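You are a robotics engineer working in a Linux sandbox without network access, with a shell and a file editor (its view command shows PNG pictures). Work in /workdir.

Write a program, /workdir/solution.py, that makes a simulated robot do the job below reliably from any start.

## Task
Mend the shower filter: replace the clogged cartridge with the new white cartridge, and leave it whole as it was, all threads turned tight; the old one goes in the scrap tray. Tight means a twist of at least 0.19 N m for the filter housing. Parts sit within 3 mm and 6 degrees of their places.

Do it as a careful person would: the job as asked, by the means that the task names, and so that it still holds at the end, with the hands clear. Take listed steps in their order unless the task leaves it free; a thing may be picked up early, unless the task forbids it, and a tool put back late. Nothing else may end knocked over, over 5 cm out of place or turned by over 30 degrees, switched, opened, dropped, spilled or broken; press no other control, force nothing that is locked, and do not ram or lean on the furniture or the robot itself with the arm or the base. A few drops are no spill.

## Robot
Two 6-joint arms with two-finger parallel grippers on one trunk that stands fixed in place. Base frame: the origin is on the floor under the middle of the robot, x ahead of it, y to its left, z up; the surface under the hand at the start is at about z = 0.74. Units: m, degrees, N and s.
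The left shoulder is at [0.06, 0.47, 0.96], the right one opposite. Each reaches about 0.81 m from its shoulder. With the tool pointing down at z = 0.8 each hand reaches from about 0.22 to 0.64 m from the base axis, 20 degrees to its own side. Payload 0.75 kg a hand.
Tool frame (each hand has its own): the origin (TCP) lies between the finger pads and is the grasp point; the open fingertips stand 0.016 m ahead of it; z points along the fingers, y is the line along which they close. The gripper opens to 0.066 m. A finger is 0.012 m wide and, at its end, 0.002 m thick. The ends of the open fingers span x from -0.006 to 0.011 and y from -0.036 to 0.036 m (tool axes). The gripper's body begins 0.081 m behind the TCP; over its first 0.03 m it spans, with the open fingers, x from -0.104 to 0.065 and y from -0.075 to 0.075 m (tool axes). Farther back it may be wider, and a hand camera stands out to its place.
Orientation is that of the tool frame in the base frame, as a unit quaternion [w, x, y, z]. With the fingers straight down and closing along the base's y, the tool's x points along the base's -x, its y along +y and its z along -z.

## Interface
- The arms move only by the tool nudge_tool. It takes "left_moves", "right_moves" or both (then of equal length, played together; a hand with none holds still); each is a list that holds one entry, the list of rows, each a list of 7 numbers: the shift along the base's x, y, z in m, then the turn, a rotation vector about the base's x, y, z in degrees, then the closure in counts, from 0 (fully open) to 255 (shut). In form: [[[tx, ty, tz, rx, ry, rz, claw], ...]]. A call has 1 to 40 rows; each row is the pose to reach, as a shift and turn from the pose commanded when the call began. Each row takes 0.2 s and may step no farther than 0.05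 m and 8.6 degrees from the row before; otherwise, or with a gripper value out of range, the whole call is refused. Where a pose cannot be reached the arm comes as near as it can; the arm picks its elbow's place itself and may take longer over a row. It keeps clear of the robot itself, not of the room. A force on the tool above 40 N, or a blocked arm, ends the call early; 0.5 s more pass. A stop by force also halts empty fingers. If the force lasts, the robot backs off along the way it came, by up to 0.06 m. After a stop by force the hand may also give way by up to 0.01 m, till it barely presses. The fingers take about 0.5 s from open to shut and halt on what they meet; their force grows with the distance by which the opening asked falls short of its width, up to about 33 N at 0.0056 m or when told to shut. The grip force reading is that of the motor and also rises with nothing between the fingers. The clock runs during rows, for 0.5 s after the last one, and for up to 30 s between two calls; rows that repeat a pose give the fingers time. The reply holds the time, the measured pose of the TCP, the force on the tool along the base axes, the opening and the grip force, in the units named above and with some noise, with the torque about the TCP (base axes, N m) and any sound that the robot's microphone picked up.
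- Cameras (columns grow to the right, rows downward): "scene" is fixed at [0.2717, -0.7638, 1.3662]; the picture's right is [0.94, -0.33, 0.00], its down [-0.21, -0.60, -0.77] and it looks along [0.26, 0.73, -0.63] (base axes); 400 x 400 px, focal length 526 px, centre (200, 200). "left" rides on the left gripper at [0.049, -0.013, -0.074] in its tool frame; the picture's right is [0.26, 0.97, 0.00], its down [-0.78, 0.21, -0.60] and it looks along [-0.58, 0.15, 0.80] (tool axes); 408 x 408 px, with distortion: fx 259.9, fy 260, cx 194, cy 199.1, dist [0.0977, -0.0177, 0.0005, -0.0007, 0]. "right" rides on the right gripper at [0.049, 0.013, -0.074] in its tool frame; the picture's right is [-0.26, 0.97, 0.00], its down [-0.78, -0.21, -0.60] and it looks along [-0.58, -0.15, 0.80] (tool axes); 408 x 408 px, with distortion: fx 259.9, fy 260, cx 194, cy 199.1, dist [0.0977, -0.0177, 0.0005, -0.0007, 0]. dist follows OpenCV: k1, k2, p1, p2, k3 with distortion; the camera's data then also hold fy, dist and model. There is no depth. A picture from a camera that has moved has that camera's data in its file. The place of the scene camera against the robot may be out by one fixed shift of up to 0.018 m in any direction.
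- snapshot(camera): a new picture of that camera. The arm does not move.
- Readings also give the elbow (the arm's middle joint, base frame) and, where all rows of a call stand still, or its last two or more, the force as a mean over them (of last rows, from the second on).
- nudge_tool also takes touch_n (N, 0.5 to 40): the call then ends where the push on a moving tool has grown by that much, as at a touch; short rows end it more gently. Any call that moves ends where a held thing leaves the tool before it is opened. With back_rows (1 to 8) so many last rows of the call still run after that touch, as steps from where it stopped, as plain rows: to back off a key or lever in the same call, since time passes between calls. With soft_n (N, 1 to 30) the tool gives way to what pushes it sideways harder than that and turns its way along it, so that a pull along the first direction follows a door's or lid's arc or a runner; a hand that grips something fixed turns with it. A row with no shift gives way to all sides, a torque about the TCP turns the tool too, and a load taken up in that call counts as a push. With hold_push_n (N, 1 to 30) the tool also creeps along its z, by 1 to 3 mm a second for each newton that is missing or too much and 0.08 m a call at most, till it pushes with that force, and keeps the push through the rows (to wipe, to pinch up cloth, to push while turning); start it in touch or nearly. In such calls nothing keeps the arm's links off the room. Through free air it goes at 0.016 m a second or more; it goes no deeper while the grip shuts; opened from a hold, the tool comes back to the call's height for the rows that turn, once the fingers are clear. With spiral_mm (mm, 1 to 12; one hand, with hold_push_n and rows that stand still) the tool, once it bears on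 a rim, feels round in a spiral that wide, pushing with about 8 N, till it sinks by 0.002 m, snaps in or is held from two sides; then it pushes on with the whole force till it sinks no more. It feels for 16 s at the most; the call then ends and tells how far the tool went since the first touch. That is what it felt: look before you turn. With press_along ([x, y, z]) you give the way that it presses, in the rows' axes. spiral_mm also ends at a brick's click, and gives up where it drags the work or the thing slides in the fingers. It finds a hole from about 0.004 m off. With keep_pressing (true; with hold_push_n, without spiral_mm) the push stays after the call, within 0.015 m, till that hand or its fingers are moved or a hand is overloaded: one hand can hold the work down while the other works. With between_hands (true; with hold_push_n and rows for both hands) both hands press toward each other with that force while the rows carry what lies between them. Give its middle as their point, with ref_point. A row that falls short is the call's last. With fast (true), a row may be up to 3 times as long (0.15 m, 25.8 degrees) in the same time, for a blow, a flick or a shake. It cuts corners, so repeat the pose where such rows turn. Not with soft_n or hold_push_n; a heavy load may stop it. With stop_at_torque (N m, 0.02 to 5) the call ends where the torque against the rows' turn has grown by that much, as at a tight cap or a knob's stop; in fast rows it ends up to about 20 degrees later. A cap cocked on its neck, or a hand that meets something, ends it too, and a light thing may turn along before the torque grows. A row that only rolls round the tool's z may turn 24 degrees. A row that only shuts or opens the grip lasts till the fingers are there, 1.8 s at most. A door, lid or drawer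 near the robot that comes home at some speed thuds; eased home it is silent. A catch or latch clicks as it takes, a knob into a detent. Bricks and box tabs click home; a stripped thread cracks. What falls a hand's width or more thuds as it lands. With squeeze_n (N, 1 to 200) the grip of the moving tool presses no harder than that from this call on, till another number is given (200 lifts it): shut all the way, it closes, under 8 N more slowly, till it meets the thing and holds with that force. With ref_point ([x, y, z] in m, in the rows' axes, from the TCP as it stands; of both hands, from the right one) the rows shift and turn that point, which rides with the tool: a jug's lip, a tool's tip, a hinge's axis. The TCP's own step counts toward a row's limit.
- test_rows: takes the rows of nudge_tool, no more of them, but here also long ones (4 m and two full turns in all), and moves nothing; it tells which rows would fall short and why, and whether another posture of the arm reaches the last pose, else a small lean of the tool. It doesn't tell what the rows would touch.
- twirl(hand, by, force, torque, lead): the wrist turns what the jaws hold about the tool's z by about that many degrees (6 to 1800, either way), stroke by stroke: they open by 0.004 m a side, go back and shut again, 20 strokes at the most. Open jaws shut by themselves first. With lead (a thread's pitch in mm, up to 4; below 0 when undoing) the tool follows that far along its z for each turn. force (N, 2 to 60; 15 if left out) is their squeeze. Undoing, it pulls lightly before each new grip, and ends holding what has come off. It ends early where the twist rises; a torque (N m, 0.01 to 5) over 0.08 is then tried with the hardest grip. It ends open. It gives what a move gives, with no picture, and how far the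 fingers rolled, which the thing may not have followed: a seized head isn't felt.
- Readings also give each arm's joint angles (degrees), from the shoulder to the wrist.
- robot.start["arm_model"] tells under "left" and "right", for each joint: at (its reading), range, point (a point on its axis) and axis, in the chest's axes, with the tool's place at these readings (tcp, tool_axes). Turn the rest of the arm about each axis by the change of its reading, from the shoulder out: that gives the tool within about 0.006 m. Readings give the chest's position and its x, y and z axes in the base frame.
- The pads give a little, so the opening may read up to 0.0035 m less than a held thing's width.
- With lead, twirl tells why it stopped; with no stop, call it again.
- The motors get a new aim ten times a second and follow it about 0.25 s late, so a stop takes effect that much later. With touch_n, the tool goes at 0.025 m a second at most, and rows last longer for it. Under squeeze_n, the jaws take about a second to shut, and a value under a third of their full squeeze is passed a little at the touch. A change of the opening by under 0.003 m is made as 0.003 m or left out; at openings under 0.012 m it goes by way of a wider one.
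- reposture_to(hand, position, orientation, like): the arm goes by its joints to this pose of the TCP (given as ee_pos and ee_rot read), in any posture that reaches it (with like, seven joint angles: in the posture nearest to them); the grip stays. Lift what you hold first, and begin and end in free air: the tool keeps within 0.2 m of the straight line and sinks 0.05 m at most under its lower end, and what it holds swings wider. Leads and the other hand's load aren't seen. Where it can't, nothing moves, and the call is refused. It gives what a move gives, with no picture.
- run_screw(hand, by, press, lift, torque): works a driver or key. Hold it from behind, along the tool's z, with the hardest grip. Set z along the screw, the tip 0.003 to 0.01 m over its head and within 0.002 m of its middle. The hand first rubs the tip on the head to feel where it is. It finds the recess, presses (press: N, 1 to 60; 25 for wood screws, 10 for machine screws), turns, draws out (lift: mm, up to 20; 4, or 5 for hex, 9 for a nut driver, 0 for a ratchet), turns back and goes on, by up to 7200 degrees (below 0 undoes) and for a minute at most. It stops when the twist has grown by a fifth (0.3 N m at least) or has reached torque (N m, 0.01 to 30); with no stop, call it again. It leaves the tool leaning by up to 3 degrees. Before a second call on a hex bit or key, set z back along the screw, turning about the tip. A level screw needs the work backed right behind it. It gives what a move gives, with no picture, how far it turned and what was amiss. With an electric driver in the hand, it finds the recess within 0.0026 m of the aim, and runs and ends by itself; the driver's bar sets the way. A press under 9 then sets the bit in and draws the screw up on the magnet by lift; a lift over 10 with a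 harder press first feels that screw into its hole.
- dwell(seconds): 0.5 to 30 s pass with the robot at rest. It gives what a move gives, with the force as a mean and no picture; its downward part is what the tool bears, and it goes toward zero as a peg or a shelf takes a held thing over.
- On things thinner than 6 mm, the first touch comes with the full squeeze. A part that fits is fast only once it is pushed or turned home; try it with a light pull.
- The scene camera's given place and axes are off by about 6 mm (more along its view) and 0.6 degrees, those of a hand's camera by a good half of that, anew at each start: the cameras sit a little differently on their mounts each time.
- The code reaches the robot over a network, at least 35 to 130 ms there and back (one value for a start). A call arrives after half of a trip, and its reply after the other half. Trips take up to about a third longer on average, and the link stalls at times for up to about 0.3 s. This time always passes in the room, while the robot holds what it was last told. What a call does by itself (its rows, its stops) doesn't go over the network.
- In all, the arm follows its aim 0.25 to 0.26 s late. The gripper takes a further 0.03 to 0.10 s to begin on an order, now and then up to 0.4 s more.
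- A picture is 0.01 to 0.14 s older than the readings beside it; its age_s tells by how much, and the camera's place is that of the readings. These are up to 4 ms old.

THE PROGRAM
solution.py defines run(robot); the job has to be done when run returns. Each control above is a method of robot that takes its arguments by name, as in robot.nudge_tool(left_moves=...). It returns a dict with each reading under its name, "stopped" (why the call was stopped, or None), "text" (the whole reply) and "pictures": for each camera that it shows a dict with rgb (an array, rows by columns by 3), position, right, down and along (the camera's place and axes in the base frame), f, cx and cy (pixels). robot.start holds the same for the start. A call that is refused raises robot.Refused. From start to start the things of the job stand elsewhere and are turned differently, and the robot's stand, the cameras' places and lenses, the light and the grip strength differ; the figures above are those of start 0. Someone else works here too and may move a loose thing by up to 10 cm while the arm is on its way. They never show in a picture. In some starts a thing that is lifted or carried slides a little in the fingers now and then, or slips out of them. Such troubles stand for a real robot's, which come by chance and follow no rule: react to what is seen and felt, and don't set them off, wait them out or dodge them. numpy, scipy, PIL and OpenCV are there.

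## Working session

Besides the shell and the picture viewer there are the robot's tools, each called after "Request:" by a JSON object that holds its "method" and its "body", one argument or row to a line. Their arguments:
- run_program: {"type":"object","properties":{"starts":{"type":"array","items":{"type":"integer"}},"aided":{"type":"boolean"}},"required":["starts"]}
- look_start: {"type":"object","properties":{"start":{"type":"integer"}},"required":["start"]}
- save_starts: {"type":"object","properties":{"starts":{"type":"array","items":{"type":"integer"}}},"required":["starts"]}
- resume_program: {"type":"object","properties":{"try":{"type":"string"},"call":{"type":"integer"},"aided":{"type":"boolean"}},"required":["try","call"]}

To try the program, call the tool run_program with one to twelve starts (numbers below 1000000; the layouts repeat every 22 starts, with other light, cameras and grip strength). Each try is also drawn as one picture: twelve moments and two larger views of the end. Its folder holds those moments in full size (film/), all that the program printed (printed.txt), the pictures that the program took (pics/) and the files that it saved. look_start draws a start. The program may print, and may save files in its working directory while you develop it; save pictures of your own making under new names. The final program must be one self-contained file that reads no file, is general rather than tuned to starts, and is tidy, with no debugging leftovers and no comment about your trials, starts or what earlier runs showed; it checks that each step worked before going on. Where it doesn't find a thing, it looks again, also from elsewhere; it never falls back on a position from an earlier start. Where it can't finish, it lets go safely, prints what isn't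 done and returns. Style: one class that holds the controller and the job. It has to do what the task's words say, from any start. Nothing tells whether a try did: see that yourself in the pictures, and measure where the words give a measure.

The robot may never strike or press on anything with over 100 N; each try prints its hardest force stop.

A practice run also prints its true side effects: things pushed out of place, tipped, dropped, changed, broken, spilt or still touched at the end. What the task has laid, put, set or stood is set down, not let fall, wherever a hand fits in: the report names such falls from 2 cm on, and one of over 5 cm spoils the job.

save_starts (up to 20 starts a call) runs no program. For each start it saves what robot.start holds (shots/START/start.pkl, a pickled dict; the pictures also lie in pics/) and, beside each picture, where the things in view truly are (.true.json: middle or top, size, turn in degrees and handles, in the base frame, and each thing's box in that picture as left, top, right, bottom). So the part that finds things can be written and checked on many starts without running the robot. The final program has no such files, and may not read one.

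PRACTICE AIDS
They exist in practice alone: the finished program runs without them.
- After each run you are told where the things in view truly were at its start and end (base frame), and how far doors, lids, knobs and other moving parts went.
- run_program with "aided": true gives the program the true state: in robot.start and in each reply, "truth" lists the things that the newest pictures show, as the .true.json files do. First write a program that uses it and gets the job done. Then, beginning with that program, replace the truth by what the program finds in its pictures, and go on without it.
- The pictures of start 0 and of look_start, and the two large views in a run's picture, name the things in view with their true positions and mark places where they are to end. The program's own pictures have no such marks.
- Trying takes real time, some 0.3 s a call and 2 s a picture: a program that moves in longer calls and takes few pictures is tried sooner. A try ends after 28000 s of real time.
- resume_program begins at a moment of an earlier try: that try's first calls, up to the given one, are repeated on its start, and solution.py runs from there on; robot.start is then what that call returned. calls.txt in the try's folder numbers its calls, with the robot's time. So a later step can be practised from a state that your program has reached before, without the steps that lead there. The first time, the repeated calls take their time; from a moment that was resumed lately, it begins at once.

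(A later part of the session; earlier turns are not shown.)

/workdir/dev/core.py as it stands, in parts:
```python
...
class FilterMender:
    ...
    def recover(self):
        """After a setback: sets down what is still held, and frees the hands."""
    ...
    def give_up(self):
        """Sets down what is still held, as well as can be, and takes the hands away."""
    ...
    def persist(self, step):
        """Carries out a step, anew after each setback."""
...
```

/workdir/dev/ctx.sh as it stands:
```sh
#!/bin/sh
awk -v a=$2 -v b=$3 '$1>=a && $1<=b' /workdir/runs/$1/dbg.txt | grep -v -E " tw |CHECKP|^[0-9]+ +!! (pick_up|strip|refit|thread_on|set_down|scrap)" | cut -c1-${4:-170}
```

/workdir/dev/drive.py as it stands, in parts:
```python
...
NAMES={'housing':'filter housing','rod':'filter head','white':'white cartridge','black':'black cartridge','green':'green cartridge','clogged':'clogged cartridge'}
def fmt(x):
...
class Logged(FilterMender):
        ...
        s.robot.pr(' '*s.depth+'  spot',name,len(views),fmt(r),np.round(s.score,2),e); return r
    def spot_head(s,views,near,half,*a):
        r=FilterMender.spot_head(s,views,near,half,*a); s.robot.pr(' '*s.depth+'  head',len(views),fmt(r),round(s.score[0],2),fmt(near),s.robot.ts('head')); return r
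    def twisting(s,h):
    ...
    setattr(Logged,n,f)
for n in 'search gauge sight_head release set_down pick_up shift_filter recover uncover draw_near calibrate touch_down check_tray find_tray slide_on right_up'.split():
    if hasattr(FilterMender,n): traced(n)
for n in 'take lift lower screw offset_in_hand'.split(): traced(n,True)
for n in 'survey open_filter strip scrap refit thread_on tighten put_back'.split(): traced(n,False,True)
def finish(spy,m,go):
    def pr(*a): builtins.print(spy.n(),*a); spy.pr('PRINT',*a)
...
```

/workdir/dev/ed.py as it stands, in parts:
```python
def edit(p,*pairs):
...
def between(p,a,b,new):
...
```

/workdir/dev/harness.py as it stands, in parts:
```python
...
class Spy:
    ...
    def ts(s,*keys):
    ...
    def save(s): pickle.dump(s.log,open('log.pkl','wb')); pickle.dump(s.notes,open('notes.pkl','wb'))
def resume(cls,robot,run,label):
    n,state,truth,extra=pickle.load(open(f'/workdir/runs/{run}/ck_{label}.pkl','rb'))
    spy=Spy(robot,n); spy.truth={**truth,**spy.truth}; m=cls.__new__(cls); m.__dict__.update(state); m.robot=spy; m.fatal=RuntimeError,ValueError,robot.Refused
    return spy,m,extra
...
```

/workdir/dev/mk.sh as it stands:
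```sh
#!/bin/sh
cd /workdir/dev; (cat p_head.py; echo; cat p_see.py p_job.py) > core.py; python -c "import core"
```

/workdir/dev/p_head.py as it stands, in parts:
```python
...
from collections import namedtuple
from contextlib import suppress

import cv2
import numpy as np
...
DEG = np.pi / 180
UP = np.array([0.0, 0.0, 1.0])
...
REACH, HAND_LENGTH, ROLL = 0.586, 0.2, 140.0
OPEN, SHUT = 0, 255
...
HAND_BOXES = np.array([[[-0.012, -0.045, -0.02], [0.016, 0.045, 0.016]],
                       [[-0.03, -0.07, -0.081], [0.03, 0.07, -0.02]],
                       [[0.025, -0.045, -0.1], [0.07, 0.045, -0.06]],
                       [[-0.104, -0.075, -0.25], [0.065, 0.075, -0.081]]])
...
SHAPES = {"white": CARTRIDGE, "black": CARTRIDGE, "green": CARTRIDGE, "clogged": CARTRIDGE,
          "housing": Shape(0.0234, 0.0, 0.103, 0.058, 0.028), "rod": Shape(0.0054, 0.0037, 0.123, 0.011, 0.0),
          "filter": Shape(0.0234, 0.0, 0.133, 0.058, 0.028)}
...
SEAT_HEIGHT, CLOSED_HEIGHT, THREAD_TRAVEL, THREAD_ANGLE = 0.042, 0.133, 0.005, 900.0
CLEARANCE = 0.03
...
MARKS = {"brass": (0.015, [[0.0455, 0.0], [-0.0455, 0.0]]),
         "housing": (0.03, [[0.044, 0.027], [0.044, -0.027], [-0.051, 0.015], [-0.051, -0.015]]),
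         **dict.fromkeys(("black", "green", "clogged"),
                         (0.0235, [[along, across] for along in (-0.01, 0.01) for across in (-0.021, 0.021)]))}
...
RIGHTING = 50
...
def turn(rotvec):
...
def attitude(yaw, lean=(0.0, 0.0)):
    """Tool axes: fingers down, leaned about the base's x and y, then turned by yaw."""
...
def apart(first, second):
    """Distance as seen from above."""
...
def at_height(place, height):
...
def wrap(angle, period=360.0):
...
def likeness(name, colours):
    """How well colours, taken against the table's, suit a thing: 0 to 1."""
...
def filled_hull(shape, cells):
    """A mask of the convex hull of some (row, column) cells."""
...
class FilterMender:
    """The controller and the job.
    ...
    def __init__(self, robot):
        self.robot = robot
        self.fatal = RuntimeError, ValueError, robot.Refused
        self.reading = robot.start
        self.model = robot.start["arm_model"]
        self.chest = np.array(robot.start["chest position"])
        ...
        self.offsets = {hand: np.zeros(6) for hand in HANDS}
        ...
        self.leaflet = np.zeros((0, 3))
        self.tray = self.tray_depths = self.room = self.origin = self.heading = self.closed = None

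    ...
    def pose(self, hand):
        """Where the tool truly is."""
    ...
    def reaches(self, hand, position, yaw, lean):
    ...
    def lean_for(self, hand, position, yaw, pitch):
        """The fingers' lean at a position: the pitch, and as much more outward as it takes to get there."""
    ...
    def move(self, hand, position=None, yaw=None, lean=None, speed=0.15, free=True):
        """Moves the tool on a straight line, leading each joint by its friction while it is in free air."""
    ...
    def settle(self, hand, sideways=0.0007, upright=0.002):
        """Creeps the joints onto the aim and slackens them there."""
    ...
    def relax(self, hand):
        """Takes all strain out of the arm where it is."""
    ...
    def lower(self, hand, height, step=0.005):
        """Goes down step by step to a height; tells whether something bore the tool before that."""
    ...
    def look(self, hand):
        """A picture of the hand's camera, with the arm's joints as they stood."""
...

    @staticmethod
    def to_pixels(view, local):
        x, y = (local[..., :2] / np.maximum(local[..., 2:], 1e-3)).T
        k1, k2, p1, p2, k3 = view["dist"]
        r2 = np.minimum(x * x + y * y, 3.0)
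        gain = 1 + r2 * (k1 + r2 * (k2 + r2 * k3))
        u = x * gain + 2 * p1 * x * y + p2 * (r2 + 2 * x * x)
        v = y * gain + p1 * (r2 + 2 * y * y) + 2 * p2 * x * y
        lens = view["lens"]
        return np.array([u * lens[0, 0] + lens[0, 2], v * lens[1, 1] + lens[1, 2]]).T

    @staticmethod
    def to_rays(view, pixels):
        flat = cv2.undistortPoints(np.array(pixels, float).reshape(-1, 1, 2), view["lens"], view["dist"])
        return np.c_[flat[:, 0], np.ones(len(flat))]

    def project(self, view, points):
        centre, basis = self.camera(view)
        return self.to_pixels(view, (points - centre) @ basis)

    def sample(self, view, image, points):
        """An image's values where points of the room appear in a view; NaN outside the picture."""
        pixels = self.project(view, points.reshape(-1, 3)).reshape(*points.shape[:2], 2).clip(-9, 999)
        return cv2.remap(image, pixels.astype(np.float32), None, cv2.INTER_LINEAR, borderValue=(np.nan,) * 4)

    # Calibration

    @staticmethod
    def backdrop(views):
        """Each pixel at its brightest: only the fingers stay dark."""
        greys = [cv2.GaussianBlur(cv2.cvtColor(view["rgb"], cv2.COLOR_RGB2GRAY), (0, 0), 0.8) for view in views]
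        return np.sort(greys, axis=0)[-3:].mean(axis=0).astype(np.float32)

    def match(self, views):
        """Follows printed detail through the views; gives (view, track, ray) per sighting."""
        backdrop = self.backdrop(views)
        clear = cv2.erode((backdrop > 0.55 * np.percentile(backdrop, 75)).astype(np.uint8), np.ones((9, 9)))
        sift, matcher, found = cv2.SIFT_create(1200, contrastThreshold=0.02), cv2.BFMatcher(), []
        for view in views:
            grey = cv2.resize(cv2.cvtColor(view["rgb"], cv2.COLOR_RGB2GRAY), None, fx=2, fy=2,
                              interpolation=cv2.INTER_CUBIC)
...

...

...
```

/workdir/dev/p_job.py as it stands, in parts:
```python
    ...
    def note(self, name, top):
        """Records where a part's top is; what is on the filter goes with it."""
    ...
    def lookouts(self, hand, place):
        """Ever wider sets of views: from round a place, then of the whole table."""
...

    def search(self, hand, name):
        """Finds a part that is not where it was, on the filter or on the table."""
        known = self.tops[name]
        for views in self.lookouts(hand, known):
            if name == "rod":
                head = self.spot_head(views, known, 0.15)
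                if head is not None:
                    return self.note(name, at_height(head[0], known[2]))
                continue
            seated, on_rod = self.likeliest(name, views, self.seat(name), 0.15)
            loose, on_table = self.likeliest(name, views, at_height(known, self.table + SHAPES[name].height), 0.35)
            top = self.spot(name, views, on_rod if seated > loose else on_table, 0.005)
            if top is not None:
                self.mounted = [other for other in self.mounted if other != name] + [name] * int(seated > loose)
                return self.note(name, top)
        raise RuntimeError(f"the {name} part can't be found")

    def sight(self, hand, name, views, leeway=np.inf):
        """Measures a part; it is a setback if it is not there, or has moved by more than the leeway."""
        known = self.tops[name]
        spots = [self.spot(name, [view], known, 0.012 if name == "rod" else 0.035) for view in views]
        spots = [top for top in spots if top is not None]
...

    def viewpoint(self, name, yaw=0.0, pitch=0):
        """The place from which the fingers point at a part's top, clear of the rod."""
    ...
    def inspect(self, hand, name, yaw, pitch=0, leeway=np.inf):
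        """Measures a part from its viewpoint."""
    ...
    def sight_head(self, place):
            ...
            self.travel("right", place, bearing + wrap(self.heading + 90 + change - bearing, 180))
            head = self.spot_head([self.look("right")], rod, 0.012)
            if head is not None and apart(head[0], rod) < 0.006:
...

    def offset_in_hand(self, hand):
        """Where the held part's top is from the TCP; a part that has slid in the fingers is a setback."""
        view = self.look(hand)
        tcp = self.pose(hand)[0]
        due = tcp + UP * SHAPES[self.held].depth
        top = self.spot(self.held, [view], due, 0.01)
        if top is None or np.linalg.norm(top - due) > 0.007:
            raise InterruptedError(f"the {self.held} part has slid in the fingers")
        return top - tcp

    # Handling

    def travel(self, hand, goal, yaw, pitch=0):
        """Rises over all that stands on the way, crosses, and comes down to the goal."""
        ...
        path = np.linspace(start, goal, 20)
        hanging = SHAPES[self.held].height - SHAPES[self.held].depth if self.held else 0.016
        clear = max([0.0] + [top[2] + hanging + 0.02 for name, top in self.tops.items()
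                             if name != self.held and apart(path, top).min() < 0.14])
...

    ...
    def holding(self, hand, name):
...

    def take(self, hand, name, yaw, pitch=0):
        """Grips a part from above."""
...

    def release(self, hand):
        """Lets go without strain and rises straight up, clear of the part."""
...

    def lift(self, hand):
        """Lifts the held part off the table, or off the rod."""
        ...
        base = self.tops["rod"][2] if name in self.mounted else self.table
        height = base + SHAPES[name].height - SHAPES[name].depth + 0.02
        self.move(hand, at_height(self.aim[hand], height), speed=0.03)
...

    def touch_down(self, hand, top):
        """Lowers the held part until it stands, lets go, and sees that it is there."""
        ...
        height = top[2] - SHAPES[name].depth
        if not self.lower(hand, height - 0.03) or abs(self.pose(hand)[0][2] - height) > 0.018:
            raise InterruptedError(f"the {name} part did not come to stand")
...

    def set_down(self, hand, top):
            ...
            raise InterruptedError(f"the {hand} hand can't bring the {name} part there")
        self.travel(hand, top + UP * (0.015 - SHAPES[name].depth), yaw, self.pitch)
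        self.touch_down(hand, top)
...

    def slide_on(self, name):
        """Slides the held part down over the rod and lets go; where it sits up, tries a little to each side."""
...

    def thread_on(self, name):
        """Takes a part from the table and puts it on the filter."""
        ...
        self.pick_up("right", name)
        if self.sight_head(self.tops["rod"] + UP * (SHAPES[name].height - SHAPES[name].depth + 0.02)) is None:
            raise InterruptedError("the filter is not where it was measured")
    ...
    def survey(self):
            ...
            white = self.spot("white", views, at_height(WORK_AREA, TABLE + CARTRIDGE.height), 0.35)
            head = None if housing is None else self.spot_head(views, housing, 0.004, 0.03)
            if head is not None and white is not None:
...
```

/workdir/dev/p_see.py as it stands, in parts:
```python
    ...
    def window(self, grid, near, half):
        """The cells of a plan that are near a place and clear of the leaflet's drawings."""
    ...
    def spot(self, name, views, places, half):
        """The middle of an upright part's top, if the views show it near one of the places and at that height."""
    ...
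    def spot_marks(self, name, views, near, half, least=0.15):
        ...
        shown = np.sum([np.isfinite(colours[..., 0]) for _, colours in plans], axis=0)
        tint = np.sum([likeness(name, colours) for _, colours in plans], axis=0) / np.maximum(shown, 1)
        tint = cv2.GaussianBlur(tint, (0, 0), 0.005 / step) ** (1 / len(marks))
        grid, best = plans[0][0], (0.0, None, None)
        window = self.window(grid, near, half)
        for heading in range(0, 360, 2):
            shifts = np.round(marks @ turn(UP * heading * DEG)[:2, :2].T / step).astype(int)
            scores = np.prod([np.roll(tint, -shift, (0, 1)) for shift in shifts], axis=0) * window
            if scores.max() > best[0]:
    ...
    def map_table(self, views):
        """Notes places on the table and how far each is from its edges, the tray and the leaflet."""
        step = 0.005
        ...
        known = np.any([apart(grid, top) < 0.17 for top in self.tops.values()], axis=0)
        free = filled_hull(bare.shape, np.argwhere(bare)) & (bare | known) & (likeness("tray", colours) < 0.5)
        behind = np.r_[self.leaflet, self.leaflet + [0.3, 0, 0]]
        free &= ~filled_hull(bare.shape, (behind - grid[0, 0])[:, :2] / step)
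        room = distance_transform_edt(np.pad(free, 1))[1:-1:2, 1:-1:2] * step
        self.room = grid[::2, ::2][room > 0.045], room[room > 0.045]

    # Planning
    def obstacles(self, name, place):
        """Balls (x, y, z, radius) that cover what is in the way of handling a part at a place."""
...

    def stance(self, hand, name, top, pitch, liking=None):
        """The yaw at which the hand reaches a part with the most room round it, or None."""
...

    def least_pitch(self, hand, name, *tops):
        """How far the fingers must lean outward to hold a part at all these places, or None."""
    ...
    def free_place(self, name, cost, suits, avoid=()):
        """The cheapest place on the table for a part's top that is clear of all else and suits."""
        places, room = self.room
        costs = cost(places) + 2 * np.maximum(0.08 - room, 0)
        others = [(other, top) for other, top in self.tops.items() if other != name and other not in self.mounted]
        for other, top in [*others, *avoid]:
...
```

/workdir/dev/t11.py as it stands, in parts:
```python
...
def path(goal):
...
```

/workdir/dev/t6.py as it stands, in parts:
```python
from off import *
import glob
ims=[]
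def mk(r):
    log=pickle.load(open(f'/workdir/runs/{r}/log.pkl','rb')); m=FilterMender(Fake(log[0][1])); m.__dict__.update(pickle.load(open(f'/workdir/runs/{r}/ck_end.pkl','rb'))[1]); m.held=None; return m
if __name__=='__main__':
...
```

```bash
cd /workdir/dev; cat > e6.py <<'EOF'
from ed import *
edit('p_head.py',
 ('from contextlib import suppress\n','from contextlib import suppress\nfrom itertools import product\n'),
)
edit('p_see.py',
 ('''axis=0) / np.maximum(shown, 1)
        tint =''','''axis=0) / np.maximum(shown, min(len(views), 2))
        tint ='''),
 ('''        window = self.window(grid, near, half)
''','''        window = self.window(grid, near, half)
        if name != "brass":
            window &= KDTree(self.spots[:, :2]).query(grid[..., :2], distance_upper_bound=0.03)[0] < 0.025
'''),
 ('''        """Notes places on the table and how far each is from its edges, the tray and the leaflet."""''',
  '''        """Notes places on the table, at a cost where they are near its edges, the tray or the leaflet."""'''),
 ('''        free = filled_hull(bare.shape, np.argwhere(bare)) & (bare | known) & (likeness("tray", colours) < 0.5)
''','''        whole = filled_hull(bare.shape, np.argwhere(bare))
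        free = whole & (bare | known) & (likeness("tray", colours) < 0.5)
'''),
 ('''        room = distance_transform_edt(np.pad(free, 1))[1:-1:2, 1:-1:2] * step
        self.room = grid[::2, ::2][room > 0.045], room[room > 0.045]
''','''        room, inland = (distance_transform_edt(np.pad(mask, 1))[1:-1:2, 1:-1:2] * step for mask in (free, whole))
        costs = 2 * np.maximum(0.08 - room, 0) + 0.5 * np.maximum(0.16 - inland, 0)
        self.spots, self.spot_costs = grid[::2, ::2][room > 0.045], costs[room > 0.045]
'''),
 ('''        places, room = self.room
        costs = cost(places) + 2 * np.maximum(0.08 - room, 0)
''','''        places = self.spots
        costs = cost(places) + self.spot_costs
'''),
)
between('p_see.py','    def stance(','    def least_pitch(','''    @staticmethod
    def room(balls, tcp, yaw, pitch):
        """The gap between the open hand and the nearest ball, as far as it matters."""
        local = ((balls[:, :3] - tcp) @ attitude(yaw, (0, -pitch)))[:, None]
        gaps = np.linalg.norm(local - np.clip(local, HAND_BOXES[:, 0], HAND_BOXES[:, 1]), axis=2) - balls[:, 3:]
        return gaps.min(initial=0.025)

    def stance(self, hand, name, top, pitch, liking=None):
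        """The yaw at which the hand reaches a part with the most room round it, or None."""
        tcp = top - UP * SHAPES[name].depth
        above = at_height(top, self.table + 0.225) if name == "housing" else top + 0.05 * UP
        bearing = self.bearing(hand, top)
        balls = self.obstacles(name, top)
        best, best_score = None, -np.inf
        for yaw in bearing + np.arange(-ROLL - 10, ROLL + 11, 10):
            within = all(self.reaches(hand, position, yaw, (0, -pitch)) for position in (tcp, above))
            if not within or (pitch and abs(yaw - bearing) > 60):
                continue
            room = self.room(balls, tcp, yaw, pitch)
            score = room - 5e-5 * abs(yaw - bearing if liking is None else wrap(yaw - liking, 180))
            if room > 0.004 and score > best_score:
                best, best_score = yaw, score
        return best

    def cross_grip(self, hand, name, middle, heading, along, flip, pitch):
        """A grip across a lying part: the room that the hand has there, then its place, yaw and pitch."""
        tcp = middle + along * turn(UP * heading * DEG)[:, 0]
        roll = wrap(heading + flip - self.bearing(hand, tcp))
        yaw = self.bearing(hand, tcp) + roll
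        if pitch:
            fits = 60 <= abs(roll) <= ROLL and self.reaches(hand, tcp + 0.07 * UP, yaw, (0, -pitch))
        else:
            fits = abs(roll) <= ROLL and np.linalg.norm(self.lean_for(hand, tcp, yaw, 0)) < 13
        return self.room(self.obstacles(name, tcp), tcp, yaw, pitch) if fits else -np.inf, tcp, yaw, pitch

    def righting_grip(self, hand, name, middle, heading):
        """The place, yaw and pitch at which to grip a lying part to stand it up there, or None."""
        shape = SHAPES[name]
        along, raised = shape.depth - shape.height / 2, at_height(middle, self.table + shape.height - shape.depth)
        room, *grip = self.cross_grip(hand, name, middle, heading, along, 0, RIGHTING)
        room = min(room, self.cross_grip(hand, name, raised, heading, along, 0, RIGHTING - 90)[0])
        return grip if room > 0.004 else None

''')
edit('p_head.py',('self.tray = self.tray_depths = self.room = self.origin = self.heading = self.closed = None',
 'self.tray = self.tray_depths = self.spots = self.spot_costs = None\n        self.origin = self.heading = self.closed = None'))
between('p_job.py','    def search(','    def sight(','''    def search(self, hand, name):
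        """Finds a part that is not where it was, on the filter or on the table; one that has fallen is stood up."""
        known = self.tops[name]
        seat, standing = self.seat(name), at_height(known, self.table + SHAPES[name].height)
        for views in self.lookouts(hand, known):
            if name == "rod":
                head = self.spot_marks("brass", views, known, 0.15)
                if head is not None:
                    return self.note(name, at_height(head[0], known[2]))
                continue
            top = self.spot(name, views, [seat, standing], 0.35)
            if top is not None:
                seated = top[2] > (seat[2] + standing[2]) / 2
                self.mounted = [other for other in self.mounted if other != name] + [name] * int(seated)
                return self.note(name, top)
            lying = self.spot_marks(name, views, known, 0.35, 0.3) if name in MARKS else None
            if lying is not None and self.stand_up(hand, name, lying[0]):
                return None
        raise RuntimeError(f"the {name} part can't be found")

''')
between('p_job.py','    def offset_in_hand(','    # Handling','''    def offset_in_hand(self, hand):
        """Where the held part's top is from the TCP, allowing for a slide in the fingers."""
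        view = self.look(hand)
        tcp = self.pose(hand)[0]
        depths = SHAPES[self.held].depth - np.arange(-0.004, 0.021, 0.004)
        top = self.spot(self.held, [view], tcp + np.outer(depths, UP), 0.005)
        if top is None:
            raise InterruptedError(f"the {self.held} part sits askew in the fingers")
        return top - tcp

''')
between('p_job.py','    def take(','    def release(','''    def close_on(self, hand, name, tcp):
        """Comes down round a part from just above it and grips it."""
        self.move(hand, at_height(tcp, self.aim[hand][2]))
        self.settle(hand, 0.001, 0.004)
        if self.lower(hand, tcp[2], 0.027):
            raise InterruptedError(f"the fingers did not get round the {name} part")
        self.settle(hand)
        self.grip(hand, SHUT)
        if not self.holding(hand, name):
            raise InterruptedError(f"the {name} part is not in the grip")
        self.held = name
        self.relax(hand)

    def take(self, hand, name, yaw, pitch=0):
        """Grips a standing part from above."""
        top = self.inspect(hand, name, yaw, pitch)
        self.move(hand, self.viewpoint(name, yaw, pitch))
        self.move(hand, top + 0.025 * UP, lean=(0, -pitch), speed=0.08)
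        top = self.sight(hand, name, [self.look(hand)], 0.004)
        self.pitch = pitch
        self.close_on(hand, name, top - UP * SHAPES[name].depth)

''')
between('p_job.py','    def slide_on(','    def thread_on(','''    def approach(self, hand, goal, yaw, pitch):
        """Travels upright to high over a goal, and only then leans and comes down."""
        self.travel(hand, at_height(goal, self.table + 0.19), yaw)
        self.travel(hand, goal, yaw, pitch)

    def pick_up_lying(self, hand, name, tcp, yaw, pitch):
        self.approach(hand, tcp + 0.053 * UP, yaw, pitch)
        self.pitch = 0
        self.close_on(hand, name, tcp)
        self.lift(hand)

    def lay_better(self, hand, name, middle, heading):
        """Lays a fallen part where the hand has the reach and the room to stand it up; gives that place."""
        def cost(places):
            return apart(places, middle) + 9 * np.maximum(apart(places, self.shoulder[hand]) - 0.48, 0)

        def headings(top):
            across = [self.bearing(hand, top) + side for side in (90, -90)]
            return [way for way in across if all(self.righting_grip(hand, name, at_height(top, middle[2]), way + error)
                                                 for error in (-15, 15))]

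        grips = {way: self.cross_grip(hand, name, middle, heading, *way)
                 for way in product(np.array([0, -0.2, 0.2]) * SHAPES[name].height, (0, 180), (0, 30, -30))}
        way = max(grips, key=lambda way: grips[way][0])
        goal = self.free_place(name, cost, headings)
        if goal is None or grips[way][0] < -0.01:
            raise RuntimeError(f"the {name} part has fallen where it can't be stood up")
        self.pick_up_lying(hand, name, *grips[way][1:])
        _, tcp, yaw, pitch = self.cross_grip(hand, name, at_height(goal, middle[2]), headings(goal)[0], *way)
        self.approach(hand, tcp + 0.025 * UP, yaw, pitch)
        self.settle(hand, 0.002, 0.004)
        self.lower(hand, tcp[2] - 0.02)
        self.note(name, goal)
        self.release(hand)
        return goal

    def stand_up(self, hand, name, place):
        """Rights a part that seems to lie on its side at a place; tells whether it lay there."""
        for _ in range(3):
            lying = self.spot_marks(name, next(self.lookouts(hand, place)), place, 0.06, 0.3)
            if lying is None:
                return False
            self.mounted = [other for other in self.mounted if other != name]
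            grip = self.righting_grip(hand, name, *lying)
            if grip is None:
                place = self.lay_better(hand, name, *lying)
                continue
            self.pick_up_lying(hand, name, *grip)
            self.move(hand, lean=(0, 90 - RIGHTING))
            self.touch_down(hand, at_height(self.aim[hand], self.table + SHAPES[name].height))
            self.approach(hand, at_height(self.aim[hand], self.table + 0.19), self.aim[hand][3], 0)
            return True
        raise RuntimeError(f"the {name} part can't be stood up")

    def slide_on(self, name):
        """Slides the held part down over the rod and lets go; where it sits up, tries a little to each side."""
        seat = self.seat(name) + UP * (THREAD_TRAVEL if name == "housing" else 0.0)
        height = self.tops["rod"][2] + SHAPES[name].height + (0.0 if name == "housing" else 0.005)
        offset = self.offset_in_hand("right")
        for hop in [0 * UP, *(turn(UP * angle * DEG) @ [0.002, 0, 0] for angle in range(0, 720, 144))]:
            self.move("right", at_height(self.aim["right"], height - offset[2]), speed=0.05)
            self.move("right", at_height(seat + hop, height) - offset, speed=0.05)
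            self.settle("right")
            self.lower("right", seat[2] - offset[2] - 0.02)
            offset = self.offset_in_hand("right")
            short = self.pose("right")[0][2] + offset[2] - seat[2]
            if short < 0.005:
                break
            height = seat[2] + short + 0.006
        if abs(short) >= 0.005:
            raise InterruptedError(f"the {name} part stopped {short:.3f} m from its seat")
        self.mounted.append(name)
        self.tops[name], self.unscrewed = seat, THREAD_ANGLE
        self.release("right")
        self.inspect("right", name, self.aim["right"][3], leeway=0.01)

''')
edit('p_job.py',
 ('head = self.spot_head([self.look("right")], rod, 0.012)','head = self.spot_marks("brass", [self.look("right")], rod, 0.012)'),
 ('self.spot_head(views, housing, 0.004, 0.03)','self.spot_marks("brass", views, housing, 0.004, 0.03)'),
 ('top[2] + hanging + 0.02 for','top[2] + hanging + CLEARANCE for'),
 ('hanging = SHAPES[self.held].height - SHAPES[self.held].depth if self.held else 0.016','hanging = SHAPES[self.held].height - SHAPES[self.held].depth if self.held else 0.006'),
 ('height = base + SHAPES[name].height - SHAPES[name].depth + 0.02','height = base + SHAPES[name].height - SHAPES[name].depth + CLEARANCE'),
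 ('abs(self.pose(hand)[0][2] - height) > 0.018','abs(self.pose(hand)[0][2] - height) > 0.024'),
 ('top + UP * (0.015 - SHAPES[name].depth), yaw','top + UP * (0.025 - SHAPES[name].depth), yaw'),
 ('SHAPES[name].depth + 0.02)) is None','SHAPES[name].depth + CLEARANCE)) is None'),
)
edit('drive.py',
 ("def spot_head(s,views,near,half,*a):\n        r=FilterMender.spot_head(s,views,near,half,*a); s.robot.pr(' '*s.depth+'  head',len(views),fmt(r),round(s.score[0],2),fmt(near),s.robot.ts('head')); return r",
  "def spot_marks(s,name,views,near,half,*a):\n        r=FilterMender.spot_marks(s,name,views,near,half,*a); s.robot.pr(' '*s.depth+'  marks',name,len(views),fmt(r),round(s.score[0],2),fmt(near),s.robot.ts(NAMES.get(name,'head'))); return r"),
 ('slide_on right_up','slide_on stand_up lay_better pick_up_lying'),
 ("for n in 'take lift","for n in 'close_on take lift"),
)
edit('harness.py',("m.robot=spy; m.fatal","m.robot=spy; upgrade(m); m.fatal"),
 ("def resume(","def upgrade(m):\n    if 'room' in m.__dict__:\n        p,r=m.__dict__.pop('room'); m.spots,m.spot_costs=p,2*np.maximum(.08-r,0)\n    m.__dict__.setdefault('unscrewed',0.)\ndef resume("))
edit('t6.py',('m.held=None; return m','m.held=None; upgrade(m); return m'),('import glob\n','import glob\nfrom harness import upgrade\n'))
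EOF
python e6.py; ./mk.sh; python t12.py; ls ../runs/022_start41/ck* ../runs/021_start36/ck*; grep -n "^80[0-9]\|^58[0-9]" ../runs/022_start41/calls.txt | tail -12
```

```text
022_start41 4 upright None (np.float64(0.27933950153075987), np.float64(0.12152777777777778)) 0.5
  lying (array([ 0.4191, -0.2582,  0.7674]), 284) (np.float64(0.5881484792767795), 0) true [0.406, -0.258, 0.77] err [-1.   0.5] 1.3 dict_keys(['name', 'centre', 'size', 'yaw', 'tilt', 'foot_top_z'])
   black (array([ 0.4296, -0.2432,  0.7609]), 112) (np.float64(0.8560184700395073), 0)
   green (array([ 0.5136, -0.1412,  0.7609]), 22) (np.float64(0.9021676788369691), 0)
   clogged (array([ 0.4836, -0.2357,  0.7609]), 178) (np.float64(0.3785050205057946), 0)
022_start41 10 upright None (np.float64(0.27777002524170613), np.float64(0.1736111111111111)) 0.9
  lying (array([ 0.4191, -0.2597,  0.7674]), 286) (np.float64(0.7320120486837253), 0) true [0.406, -0.258, 0.77] err [-1. -1.] 2.7 dict_keys(['name', 'centre', 'size', 'yaw', 'tilt', 'foot_top_z'])
   black (array([ 0.4206, -0.2387,  0.7609]), 110) (np.float64(0.8881837097271204), 0)
   green (array([ 0.5196, -0.2027,  0.7609]), 178) (np.float64(0.45436692976682896), 0)
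   clogged (array([ 0.4851, -0.2372,  0.7609]), 170) (np.float64(0.3654932583938362), 0)
021_start36 4 upright None (np.float64(0.36597922568519914), np.float64(0.14583333333333334)) 0.4
  lying (array([ 0.3494, -0.3095,  0.7702]), 86) (np.float64(0.7970644396836875), 0) true [0.348, -0.314, 0.77] err [ 3.  -3.5] 1.1 dict_keys(['name', 'centre', 'size', 'yaw', 'tilt', 'foot_top_z'])
   black (array([ 0.3389, -0.317 ,  0.7637]), 358) (np.float64(0.6774822800481491), 0)
   green (array([ 0.4664, -0.062 ,  0.7637]), 178) (np.float64(0.6022512520729262), 0)
   clogged (array([ 0.4514, -0.137 ,  0.7637]), 24) (np.float64(0.3393299015685814), 0)
021_start36 10 upright None (np.float64(0.39571761737267175), np.float64(0.19722222222222222)) 0.6
  lying (array([ 0.3479, -0.305 ,  0.7702]), 84) (np.float64(0.7799150071229398), 0) true [0.348, -0.314, 0.77] err [1.5 1. ] 2.1 dict_keys(['name', 'centre', 'size', 'yaw', 'tilt', 'foot_top_z'])
   black (array([ 0.3464, -0.323 ,  0.7637]), 94) (np.float64(0.6143263521856188), 0)
   green (array([ 0.4799, -0.1325,  0.7637]), 32) (np.float64(0.4830537789607567), 0)
   clogged (array([ 0.4214, -0.101 ,  0.7637]), 48) (np.float64(0.3035278209791462), 0)
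../runs/021_start36/ck_0.pkl
../runs/021_start36/ck_255.pkl
../runs/021_start36/ck_346.pkl
../runs/021_start36/ck_390.pkl
../runs/021_start36/ck_450.pkl
../runs/021_start36/ck_506.pkl
../runs/021_start36/ck_553.pkl
../runs/021_start36/ck_586.pkl
../runs/021_start36/ck_60.pkl
../runs/021_start36/ck_674.pkl
../runs/021_start36/ck_end.pkl
../runs/022_start41/ck_0.pkl
../runs/022_start41/ck_258.pkl
../runs/022_start41/ck_355.pkl
../runs/022_start41/ck_393.pkl
../runs/022_start41/ck_463.pkl
../runs/022_start41/ck_521.pkl
../runs/022_start41/ck_572.pkl
../runs/022_start41/ck_60.pkl
../runs/022_start41/ck_722.pkl
../runs/022_start41/ck_773.pkl
../runs/022_start41/ck_805.pkl
../runs/022_start41/ck_862.pkl
../runs/022_start41/ck_end.pkl
588:588 796.0 s nudge_tool
589:589 796.2 s snapshot
800:800 1073.5 s nudge_tool
801:801 1077.5 s nudge_tool
802:802 1078.5 s nudge_tool
803:803 1079.5 s nudge_tool
804:804 1080.8 s nudge_tool
805:805 1083.0 s nudge_tool
806:806 1087.4 s nudge_tool
807:807 1088.5 s nudge_tool
808:808 1088.7 s snapshot
809:809 1093.7 s nudge_tool
```

```bash
cd /workdir/dev; cat >> drive.py <<'EOF'
def rest(m,names):
    try:
        for n in names: m.persist(getattr(m,n))
        core.print('done')
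    except m.fatal as t:
        m.give_up(); core.print('Stopped',t)
def resumed(robot,run,label,names,first=None):
    spy,m,_=resume(Logged,robot,run,label)
    def go():
        if first: first(m)
        rest(m,names)
    finish(spy,m,go)
EOF
cat > ../solution.py <<'EOF'
import sys; sys.path.insert(0,'/workdir/dev')
from drive import *
def run(robot): resumed(robot,'022_start41',805,['refit','tighten','put_back'])
EOF
```

```text
(no output)
```

Request:
{"method": "resume_program", "body": {
  "try": "022_start41",
  "call": 805,
  "aided": true
}}

```text
start 41: the program ran to its end; ended at 1648 s after 414 calls; force stops 0; side effects: none; picture: runs/023_start41/film.png
truly, at the start (base frame, m): filter head middle [0.554, -0.175, 0.801], turned -89.0 degrees; white cartridge middle [0.505, -0.337, 0.752], turned -96.0 degrees; black cartridge middle [0.554, -0.175, 0.819], turned -89.0 degrees; green cartridge middle [0.554, -0.175, 0.844], turned -89.0 degrees; filter housing middle [0.554, -0.175, 0.821], turned -89.0 degrees; clogged cartridge middle [0.554, -0.175, 0.794], turned -89.0 degrees; scrap top [0.535, 0.216, 0.744], turned -102.0 degrees; scrap tray middle [0.535, 0.216, 0.751], turned -102.0 degrees
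truly, at the end (base frame, m): filter head middle [0.555, -0.175, 0.801], turned -88.0 degrees; clogged cartridge middle [0.536, 0.214, 0.756], turned -59.0 degrees; scrap top [0.535, 0.216, 0.744], turned -102.0 degrees; scrap tray middle [0.535, 0.216, 0.751], turned -102.0 degrees
921 Setback: the housing part was not where it had been
1219 done
calls 1219 t 1648.4
```

```bash
cd /workdir/dev; ./ctx.sh 023_start41 815 1010 190 | grep -v "spot green"; ls ../runs/023_start41/; ./ctx.sh 023_start41 1150 1219 190 | tail -22
```

```text
818        spot housing 1 None [0 0] 
818      search right housing
831         spot housing 4 None [0.27 0.11] 
831         marks housing 4 ([ 418.6 -257.5  767.4] 284) 0.6 [ 438.6 -341.   842.5] filter housing [ 406 -258  770] y14 t90
831       stand_up right housing [ 418.6 -257.5  767.4]
844          marks housing 4 ([ 418.6 -259.   767.4] 286) 0.66 [ 418.6 -257.5  767.4] filter housing [ 406 -258  770] y14 t90
844        lay_better right housing [ 418.6 -259.   767.4] 286
844         pick_up_lying right housing [ 424.3 -278.8  767.4] 106.000 30
847          close_on right housing [ 424.3 -278.8  767.4]
852           lower right 0.767 0.027
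854            = False tcp [ 423.9 -280.6  764.9] err [-0.3 -1.8 -2.5] F [-3.4, -1.7, 3.6] w 0.0659 0.0 
861           = None tcp [ 424.5 -278.3  766.9] err [0.2 0.1 0.1] F [-3.5, -0.7, 0.0] w 0.0559 32.7 filter housing [ 407 -257  770] y15 t90
861          lift right
862           = None tcp [ 426.1 -277.4  841.1] err [ 1.8  1.  -1.4] F [0.0, 0.0, -6.2] w 0.0559 32.7 filter housing [ 408 -256  844] y14 t90
870         lower right 0.747
876          = True tcp [ 371.  -280.8  764.7] err [0.6 1.  2.2] F [-5.6, -5.2, 10.8] w 0.0554 31.0 filter housing [ 369 -299  769] y-153 t90
876         release right
893          marks housing 4 ([ 383.  -298.5  767.4] 116) 0.68 [ 380.  -300.   840.4] filter housing [ 370 -298  770] y-153 t90
893        pick_up_lying right housing [ 393.3 -319.6  767.4] 116.000 50
896         close_on right housing [ 393.3 -319.6  767.4]
899          lower right 0.767 0.027
901           = False tcp [ 393.9 -320.   767.9] err [ 0.6 -0.4  0.4] F [-4.1, -0.7, 3.0] w 0.0659 0.0 
904          = None tcp [ 394.4 -320.2  766.9] err [-0.1 -0.2  0. ] F [-0.6, 0.6, -1.9] w 0.0567 33.4 filter housing [ 371 -297  769] y-153 t90
904         lift right
905          = None tcp [ 395.  -320.5  841.1] err [ 0.5 -0.4 -1.3] F [-0.7, -0.1, -5.0] w 0.0567 33.2 filter housing [ 371 -297  844] y-153 t90
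906        touch_down right [ 394.5 -320.1  840.4]
907         lower right 0.782
913          = True tcp [ 396.7 -323.6  817.4] err [ 2.3 -3.5  5. ] F [-0.3, -0.6, 12.0] w 0.0548 32.6 filter housing [ 382 -318  793] y127 t4
913         release right
919           spot housing 1 [ 395.6 -321.7  842. ] [0.89 0.76] err [12.6 -1.7 -0. ]
921      !! take InterruptedError the housing part was not where it had been
921 PRINT Setback: the housing part was not where it had been
921  recover
921  refit
921   thread_on housing
921    gauge green 1
931    pick_up right housing
931     take right housing 23.850 0
935        spot housing 1 [ 395.1 -322.   842.4] [1.05 0.78] err [12.1 -2.   0.4]
939        spot housing 1 [ 395.1 -321.7  842.6] [1.21 0.97] err [12.1 -1.7  0.6]
939      close_on right housing [ 395.1 -321.7  814.6]
941       lower right 0.815 0.027
943        = False tcp [ 393.9 -321.8  813.9] err [-1.2 -0.1 -0.7] F [1.3, 1.0, 2.3] w 0.0659 0.1 
949       = None tcp [ 394.6 -321.8  814.3] err [ 0. -0. -0.] F [1.0, 0.0, 0.5] w 0.0581 32.9 filter housing [ 383 -320  791] y126 t0
949      = None tcp [ 394.6 -321.8  814.3] err [ 0. -0. -0.] F [1.0, 0.0, 0.5] w 0.0581 32.9 filter housing [ 383 -320  791] y126 t0
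949     lift right
950      = None tcp [ 394.2 -321.6  843.5] err [-0.4  0.2  1.1] F [-0.1, 0.6, -5.5] w 0.0581 32.9 filter housing [ 382 -320  821] y126 t0
950    sight_head [ 483.9 -212.7  966.8]
954       marks brass 1 ([ 479.4 -215.7  752.4] 92) 0.26 [ 483.9 -212.7  861.8] head [ 470 -212  801] y-85 t0
954    slide_on housing
954     offset_in_hand right
956        spot housing 1 [ 483.5 -210.2  991.3] [0.62 0.67] err [12.5 -0.2 -1.7]
956      = [-0.1  0.5 27.8] tcp [ 483.6 -210.7  963.6] err [-0.3  2.1 -3.2] F [-2.6, -1.0, -2.5] w 0.0581 33.2 filter housing [ 471 -210  941] y105 t0
962     lower right 0.829
980      = True tcp [ 482.3 -213.6  848.5] err [-1.7 -0.4  1.5] F [-0.6, -0.4, 15.1] w 0.0581 33.0 filter housing [ 470 -213  826] y104 t0
980     offset_in_hand right
982        spot housing 1 [ 482.8 -213.2  876.5] [0.66 0.75] err [11.8 -1.2 -1.5]
982      = [ 0.2  0.2 27.8] tcp [ 482.6 -213.4  848.6] err [-1.4 -0.2  1.6] F [-4.8, -3.1, 5.8] w 0.0581 32.8 filter housing [ 471 -212  826] y104 t0
982     release right
989       spot housing 1 [ 483.1 -213.8  876.6] [1.1  0.89] err [13.1 -1.8 -1.4]
989  tighten
989   refit
989   gauge housing 1
998      spot housing 1 [ 483.9 -213.4  877.1] [1.23 0.92] err [13.9 -1.4 -0.9]
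998      spot housing 1 [ 482.7 -213.6  876.8] [0.92 0.67] err [12.7 -1.6 -1.2]
998      spot housing 1 [ 484.  -214.1  877. ] [1.01 0.74] err [14.  -2.1 -1. ]
998   take right housing 171.191
1001      spot housing 1 [ 484.3 -214.   877.3] [0.98 0.69] err [14.3 -2.  -0.7]
1005      spot housing 1 [ 484.4 -214.2  877.8] [0.99 0.69] err [14.4 -2.2 -0.2]
1005    close_on right housing [ 484.4 -214.2  849.8]
1007     lower right 0.850 0.027
1009      = False tcp [ 483.6 -215.5  848.8] err [-0.8 -1.2 -1.1] F [1.7, 0.8, 3.3] w 0.0659 0.0 
calls.txt
ck_1030.pkl
ck_1087.pkl
ck_1143.pkl
ck_1182.pkl
ck_805.pkl
ck_921.pkl
ck_989.pkl
ck_end.pkl
dbg.txt
film
film.png
log.pkl
notes.pkl
pics
printed.txt
solution.py
1166   screw -1
1178    = True tcp [ 480.9 -218.6  844.6] err [-1.2 -1.8 -1.1] F [-1.0, -1.5, 19.1] w 0.057 32.7 filter housing [ 468 -215  821] y-70 t0
1178   release right
1182  put_back
1185     spot housing 1 [ 480.5 -216.4  873.6] [0.77 0.47] err [12.5 -1.4  0.6]
1185   sight_head [ 480.5 -216.4  923.6]
1188      marks brass 1 ([ 477.5 -219.4  752.4] 90) 0.43 [ 480.5 -216.4  861.8] head [ 468 -215  801] y-88 t0
1188   shift_filter [ 567.1 -176.8  869.6]
1188    take right housing 30.042 10
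1191       spot housing 1 [ 480.2 -217.   872.8] [0.79 0.74] err [12.2 -2.  -0.2]
1195       spot housing 1 [ 479.8 -217.1  873. ] [0.84 0.74] err [11.8 -2.1 -0. ]
1195     close_on right housing [ 479.8 -217.1  845. ]
1196      lower right 0.845 0.027
1198       = False tcp [ 478.9 -217.   844.1] err [-0.8  0.  -0.9] F [1.5, -0.2, 2.5] w 0.0659 0.1 
1202      = None tcp [ 478.9 -217.4  844. ] err [-0.1 -0.2 -0.1] F [-1.6, -0.6, -0.3] w 0.0581 32.9 filter housing [ 467 -216  821] y-70 t0
1202     = None tcp [ 478.9 -217.4  844. ] err [-0.1 -0.2 -0.1] F [-1.6, -0.6, -0.3] w 0.0581 32.9 filter housing [ 467 -216  821] y-70 t0
1205    touch_down right [ 567.1 -176.8  873.6]
1205     lower right 0.816
1211      = True tcp [ 567.5 -176.4  843.6] err [0.3 0.4 4.5] F [2.4, 1.5, 10.7] w 0.0581 33.4 filter housing [ 555 -175  821] y-69 t0
1211     release right
1217       spot housing 1 [ 567.1 -176.5  873.1] [0.72 0.58] err [12.1 -1.5  0.1]
1219 PRINT done
```

View /workdir/runs/023_start41/film.png

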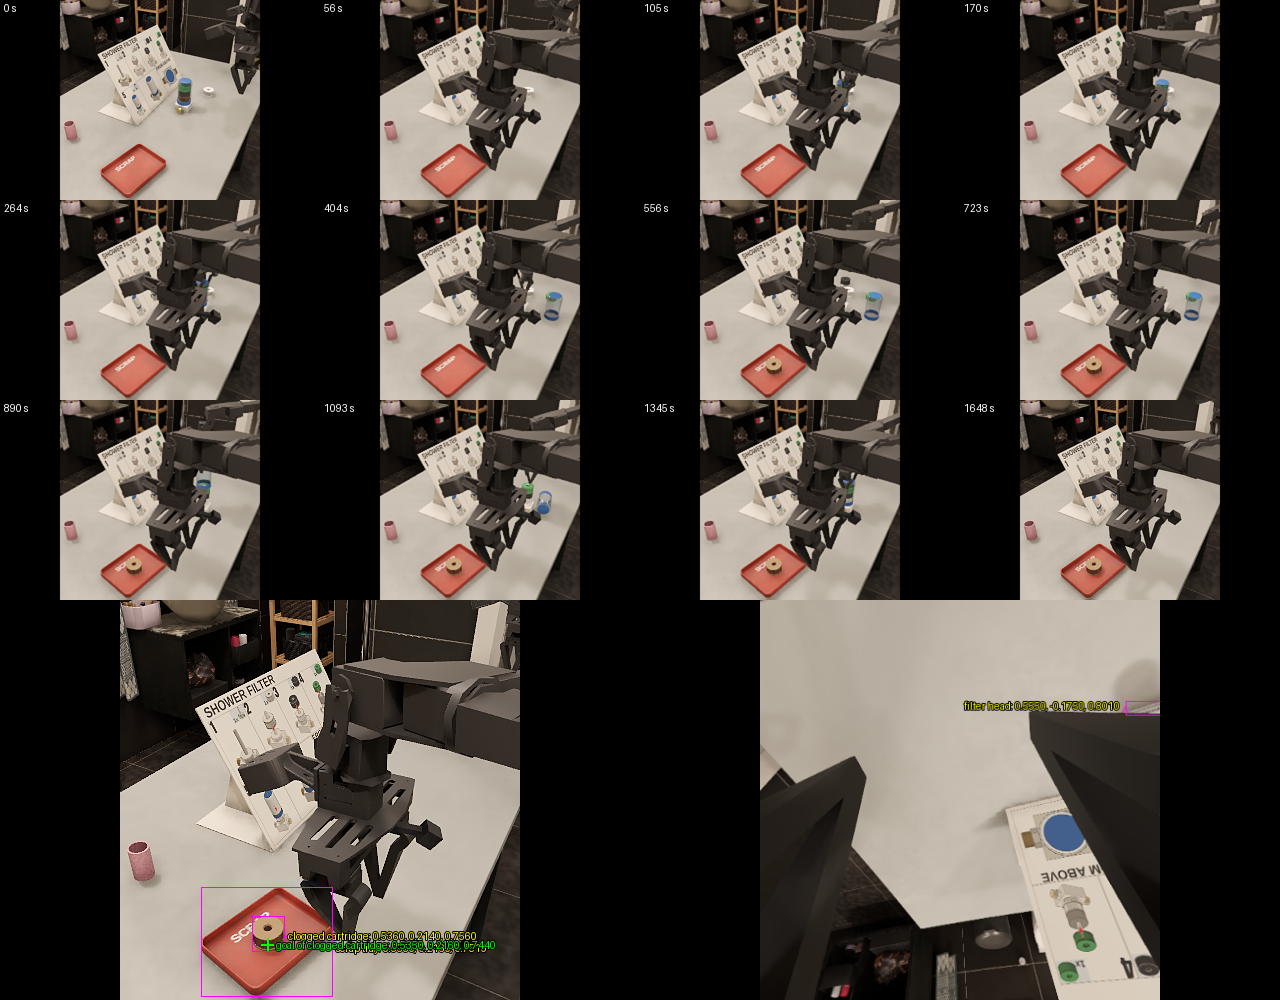

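```bash
cd /workdir/dev; cat > ../solution.py <<'EOF'
import sys; sys.path.insert(0,'/workdir/dev')
from drive import *
def run(robot): resumed(robot,'021_start36',586,['refit'])
EOF
```

```text
(no output)
```

Request:
{"method": "resume_program", "body": {
  "try": "021_start36",
  "call": 586,
  "aided": true
}}

```text
start 36: the program ran to its end; ended at 1011 s after 176 calls; force stops 0; side effects: none; picture: runs/024_start36/film.png
truly, at the start (base frame, m): filter head middle [0.481, -0.097, 0.801], turned -55.0 degrees; white cartridge middle [0.478, -0.368, 0.752], turned -109.0 degrees; black cartridge middle [0.48, -0.097, 0.819], turned -55.0 degrees; green cartridge middle [0.48, -0.097, 0.844], turned -55.0 degrees; filter housing middle [0.481, -0.097, 0.821], turned -55.0 degrees; clogged cartridge middle [0.48, -0.097, 0.794], turned -55.0 degrees; scrap top [0.41, 0.099, 0.744], turned -109.0 degrees; scrap tray middle [0.41, 0.099, 0.751], turned -109.0 degrees; leaflet middle [0.719, -0.175, 0.873], turned -102.0 degrees
truly, at the end (base frame, m): filter head middle [0.44, -0.132, 0.801], turned -54.0 degrees; white cartridge middle [0.44, -0.132, 0.794], turned -87.0 degrees; black cartridge middle [0.44, -0.132, 0.819], turned -59.0 degrees; green cartridge middle [0.44, -0.132, 0.844], turned -59.0 degrees; filter housing middle [0.44, -0.132, 0.826], turned -165.0 degrees; clogged cartridge middle [0.414, 0.096, 0.756], turned 165.0 degrees; scrap top [0.41, 0.099, 0.744], turned -109.0 degrees; leaflet middle [0.719, -0.175, 0.873], turned -102.0 degrees; scrap tray middle [0.41, 0.099, 0.751], turned -109.0 degrees
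694 Setback: the housing part was not where it had been
762 done
calls 762 t 1010.7
```

```bash
cd /workdir/dev; ./ctx.sh 024_start36 595 720 190 | grep -v "spot green" | head -50
```

```text
595    pick_up right housing
595     take right housing 38.626 0
599        spot housing 1 None [0 0] 
599      search right housing
612         spot housing 4 None [0.37 0.16] 
612         marks housing 4 ([ 350.3 -308.8  770.2] 86) 0.79 [ 358.3 -231.8  846.6] filter housing [ 348 -314  770] y174 t90
612       stand_up right housing [ 350.3 -308.8  770.2]
625          marks housing 4 ([ 348.8 -305.8  770.2] 84) 0.72 [ 350.3 -308.8  770.2] filter housing [ 348 -314  770] y174 t90
625        lay_better right housing [ 348.8 -305.8  770.2] 84
625         pick_up_lying right housing [ 348.8 -305.8  770.2] 84.000 0
628          close_on right housing [ 348.8 -305.8  770.2]
633           lower right 0.770 0.027
635            = False tcp [ 346.9 -306.4  769.2] err [-1.9 -0.7 -0.9] F [0.1, 1.4, 2.8] w 0.0658 0.1 
639           = None tcp [ 348.7 -305.9  769.9] err [-0.1 -0.  -0. ] F [1.3, 0.9, 0.1] w 0.0563 25.7 filter housing [ 348 -315  770] y173 t90
639          lift right
640           = None tcp [ 349.9 -305.7  846.3] err [1.1 0.3 1.1] F [-0.8, 0.1, -4.8] w 0.0563 25.3 filter housing [ 349 -314  846] y174 t90
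642         lower right 0.750
648          = True tcp [ 359.3 -311.5  766.3] err [-0.7 -1.5  1.2] F [-4.0, -1.8, 14.3] w 0.0549 22.1 filter housing [ 358 -320  769] y-153 t90
648         release right
666          marks housing 4 ([ 360.  -311.5  770.2] 116) 0.71 [ 360.  -310.   843.2] filter housing [ 358 -320  769] y-153 t90
666        pick_up_lying right housing [ 370.3 -332.6  770.2] 116.000 50
669         close_on right housing [ 370.3 -332.6  770.2]
670          lower right 0.770 0.027
672           = False tcp [ 370.6 -333.7  769.6] err [ 0.3 -1.1 -0.6] F [-3.3, -1.0, 2.5] w 0.0658 0.0 
677          = None tcp [ 370.7 -332.9  769.6] err [0. 0. 0.] F [0.4, -0.3, 0.3] w 0.0574 25.9 filter housing [ 359 -320  769] y-153 t90
677         lift right
678          = None tcp [ 372.7 -331.9  844.2] err [ 2.1  0.9 -1. ] F [0.2, 0.1, -5.5] w 0.0574 25.7 filter housing [ 361 -319  844] y-153 t90
679        touch_down right [ 370.7 -332.9  843.2]
680         lower right 0.785
686          = True tcp [ 368.5 -336.1  815.3] err [-2.1 -3.3  0.1] F [-4.5, -1.1, 12.4] w 0.0574 25.6 filter housing [ 366 -344  792] y-177 t2
686         release right
692           spot housing 1 [ 365.9 -336.1  846.3] [1.06 0.78] err [0.9 8.9 4.3]
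694      !! take InterruptedError the housing part was not where it had been
694 PRINT Setback: the housing part was not where it had been
694  recover
694  refit
694   thread_on housing
694    gauge green 1
704    pick_up right housing
704     take right housing 23.656 0
708        spot housing 1 [ 365.1 -337.3  846.9] [0.99 0.71] err [0.1 7.7 4.9]
712        spot housing 1 [ 365.1 -337.3  847.1] [1.26 0.97] err [0.1 7.7 5.1]
712      close_on right housing [ 365.1 -337.3  819.1]
716       lower right 0.819 0.027
718        = False tcp [ 364.5 -337.8  818.8] err [-0.6 -0.5 -0.4] F [0.6, 0.5, 3.2] w 0.0661 0.2 
```

```bash
cd /workdir/dev; ls ../runs/022_start40/ck* ../runs/022_start49/ck* | xargs -n1 basename | tr '\n' ' '; grep -n " refit" ../runs/022_start40/dbg.txt | head -1; cat > laytest.py <<'EOF'
from drive import *
def lay(m,name,side=90):
    h='right'; b=m.bearing(h,m.tops[name]); top=m.inspect(h,name,b); tcp=top-UP*SHAPES[name].depth
    rolls=[r for r in (side,-side,120,-120,60,-60) if min(m.cross_grip(h,name,tcp,b+r,0,0,p)[0] for p in(-40,50))>.004]
    if not rolls: core.print('no room for',name); return False
    m.approach(h,tcp+.03*UP,b+rolls[0],-40); m.pitch=0; m.close_on(h,name,tcp); m.lift(h); m.move(h,lean=(0,-50)); m.settle(h,.002,.004)
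    m.lower(h,m.table+.003); m.release(h); m.approach(h,at_height(m.aim[h],m.table+.19),m.aim[h][3],0); core.print('laid',m.robot.ts(NAMES[name])); return True
def test(m,names):
    for n in names:
        try:
            if lay(m,n): m.inspect('right',n,m.bearing('right',m.tops[n]))
        except (InterruptedError,RuntimeError) as e:
            core.print(n,e,m.robot.ts(NAMES[n])); m.recover()
EOF
grep -h " scrap$" ../runs/022_start40/dbg.txt
```

```text
ck_0.pkl ck_232.pkl ck_331.pkl ck_371.pkl ck_435.pkl ck_490.pkl ck_542.pkl ck_60.pkl ck_604.pkl ck_642.pkl ck_680.pkl ck_726.pkl ck_769.pkl ck_end.pkl ck_0.pkl ck_228.pkl ck_330.pkl ck_368.pkl ck_393.pkl ck_453.pkl ck_509.pkl ck_558.pkl ck_60.pkl ck_618.pkl ck_656.pkl ck_694.pkl ck_735.pkl ck_776.pkl ck_end.pkl 183:371 refit
331 scrap
```

```bash
cd /workdir/dev; cat > ../solution.py <<'EOF'
import sys; sys.path.insert(0,'/workdir/dev')
from laytest import *
def run(robot): resumed(robot,'022_start40',331,[],lambda m:test(m,['green','black','clogged','white']))
EOF
```

```text
(no output)
```

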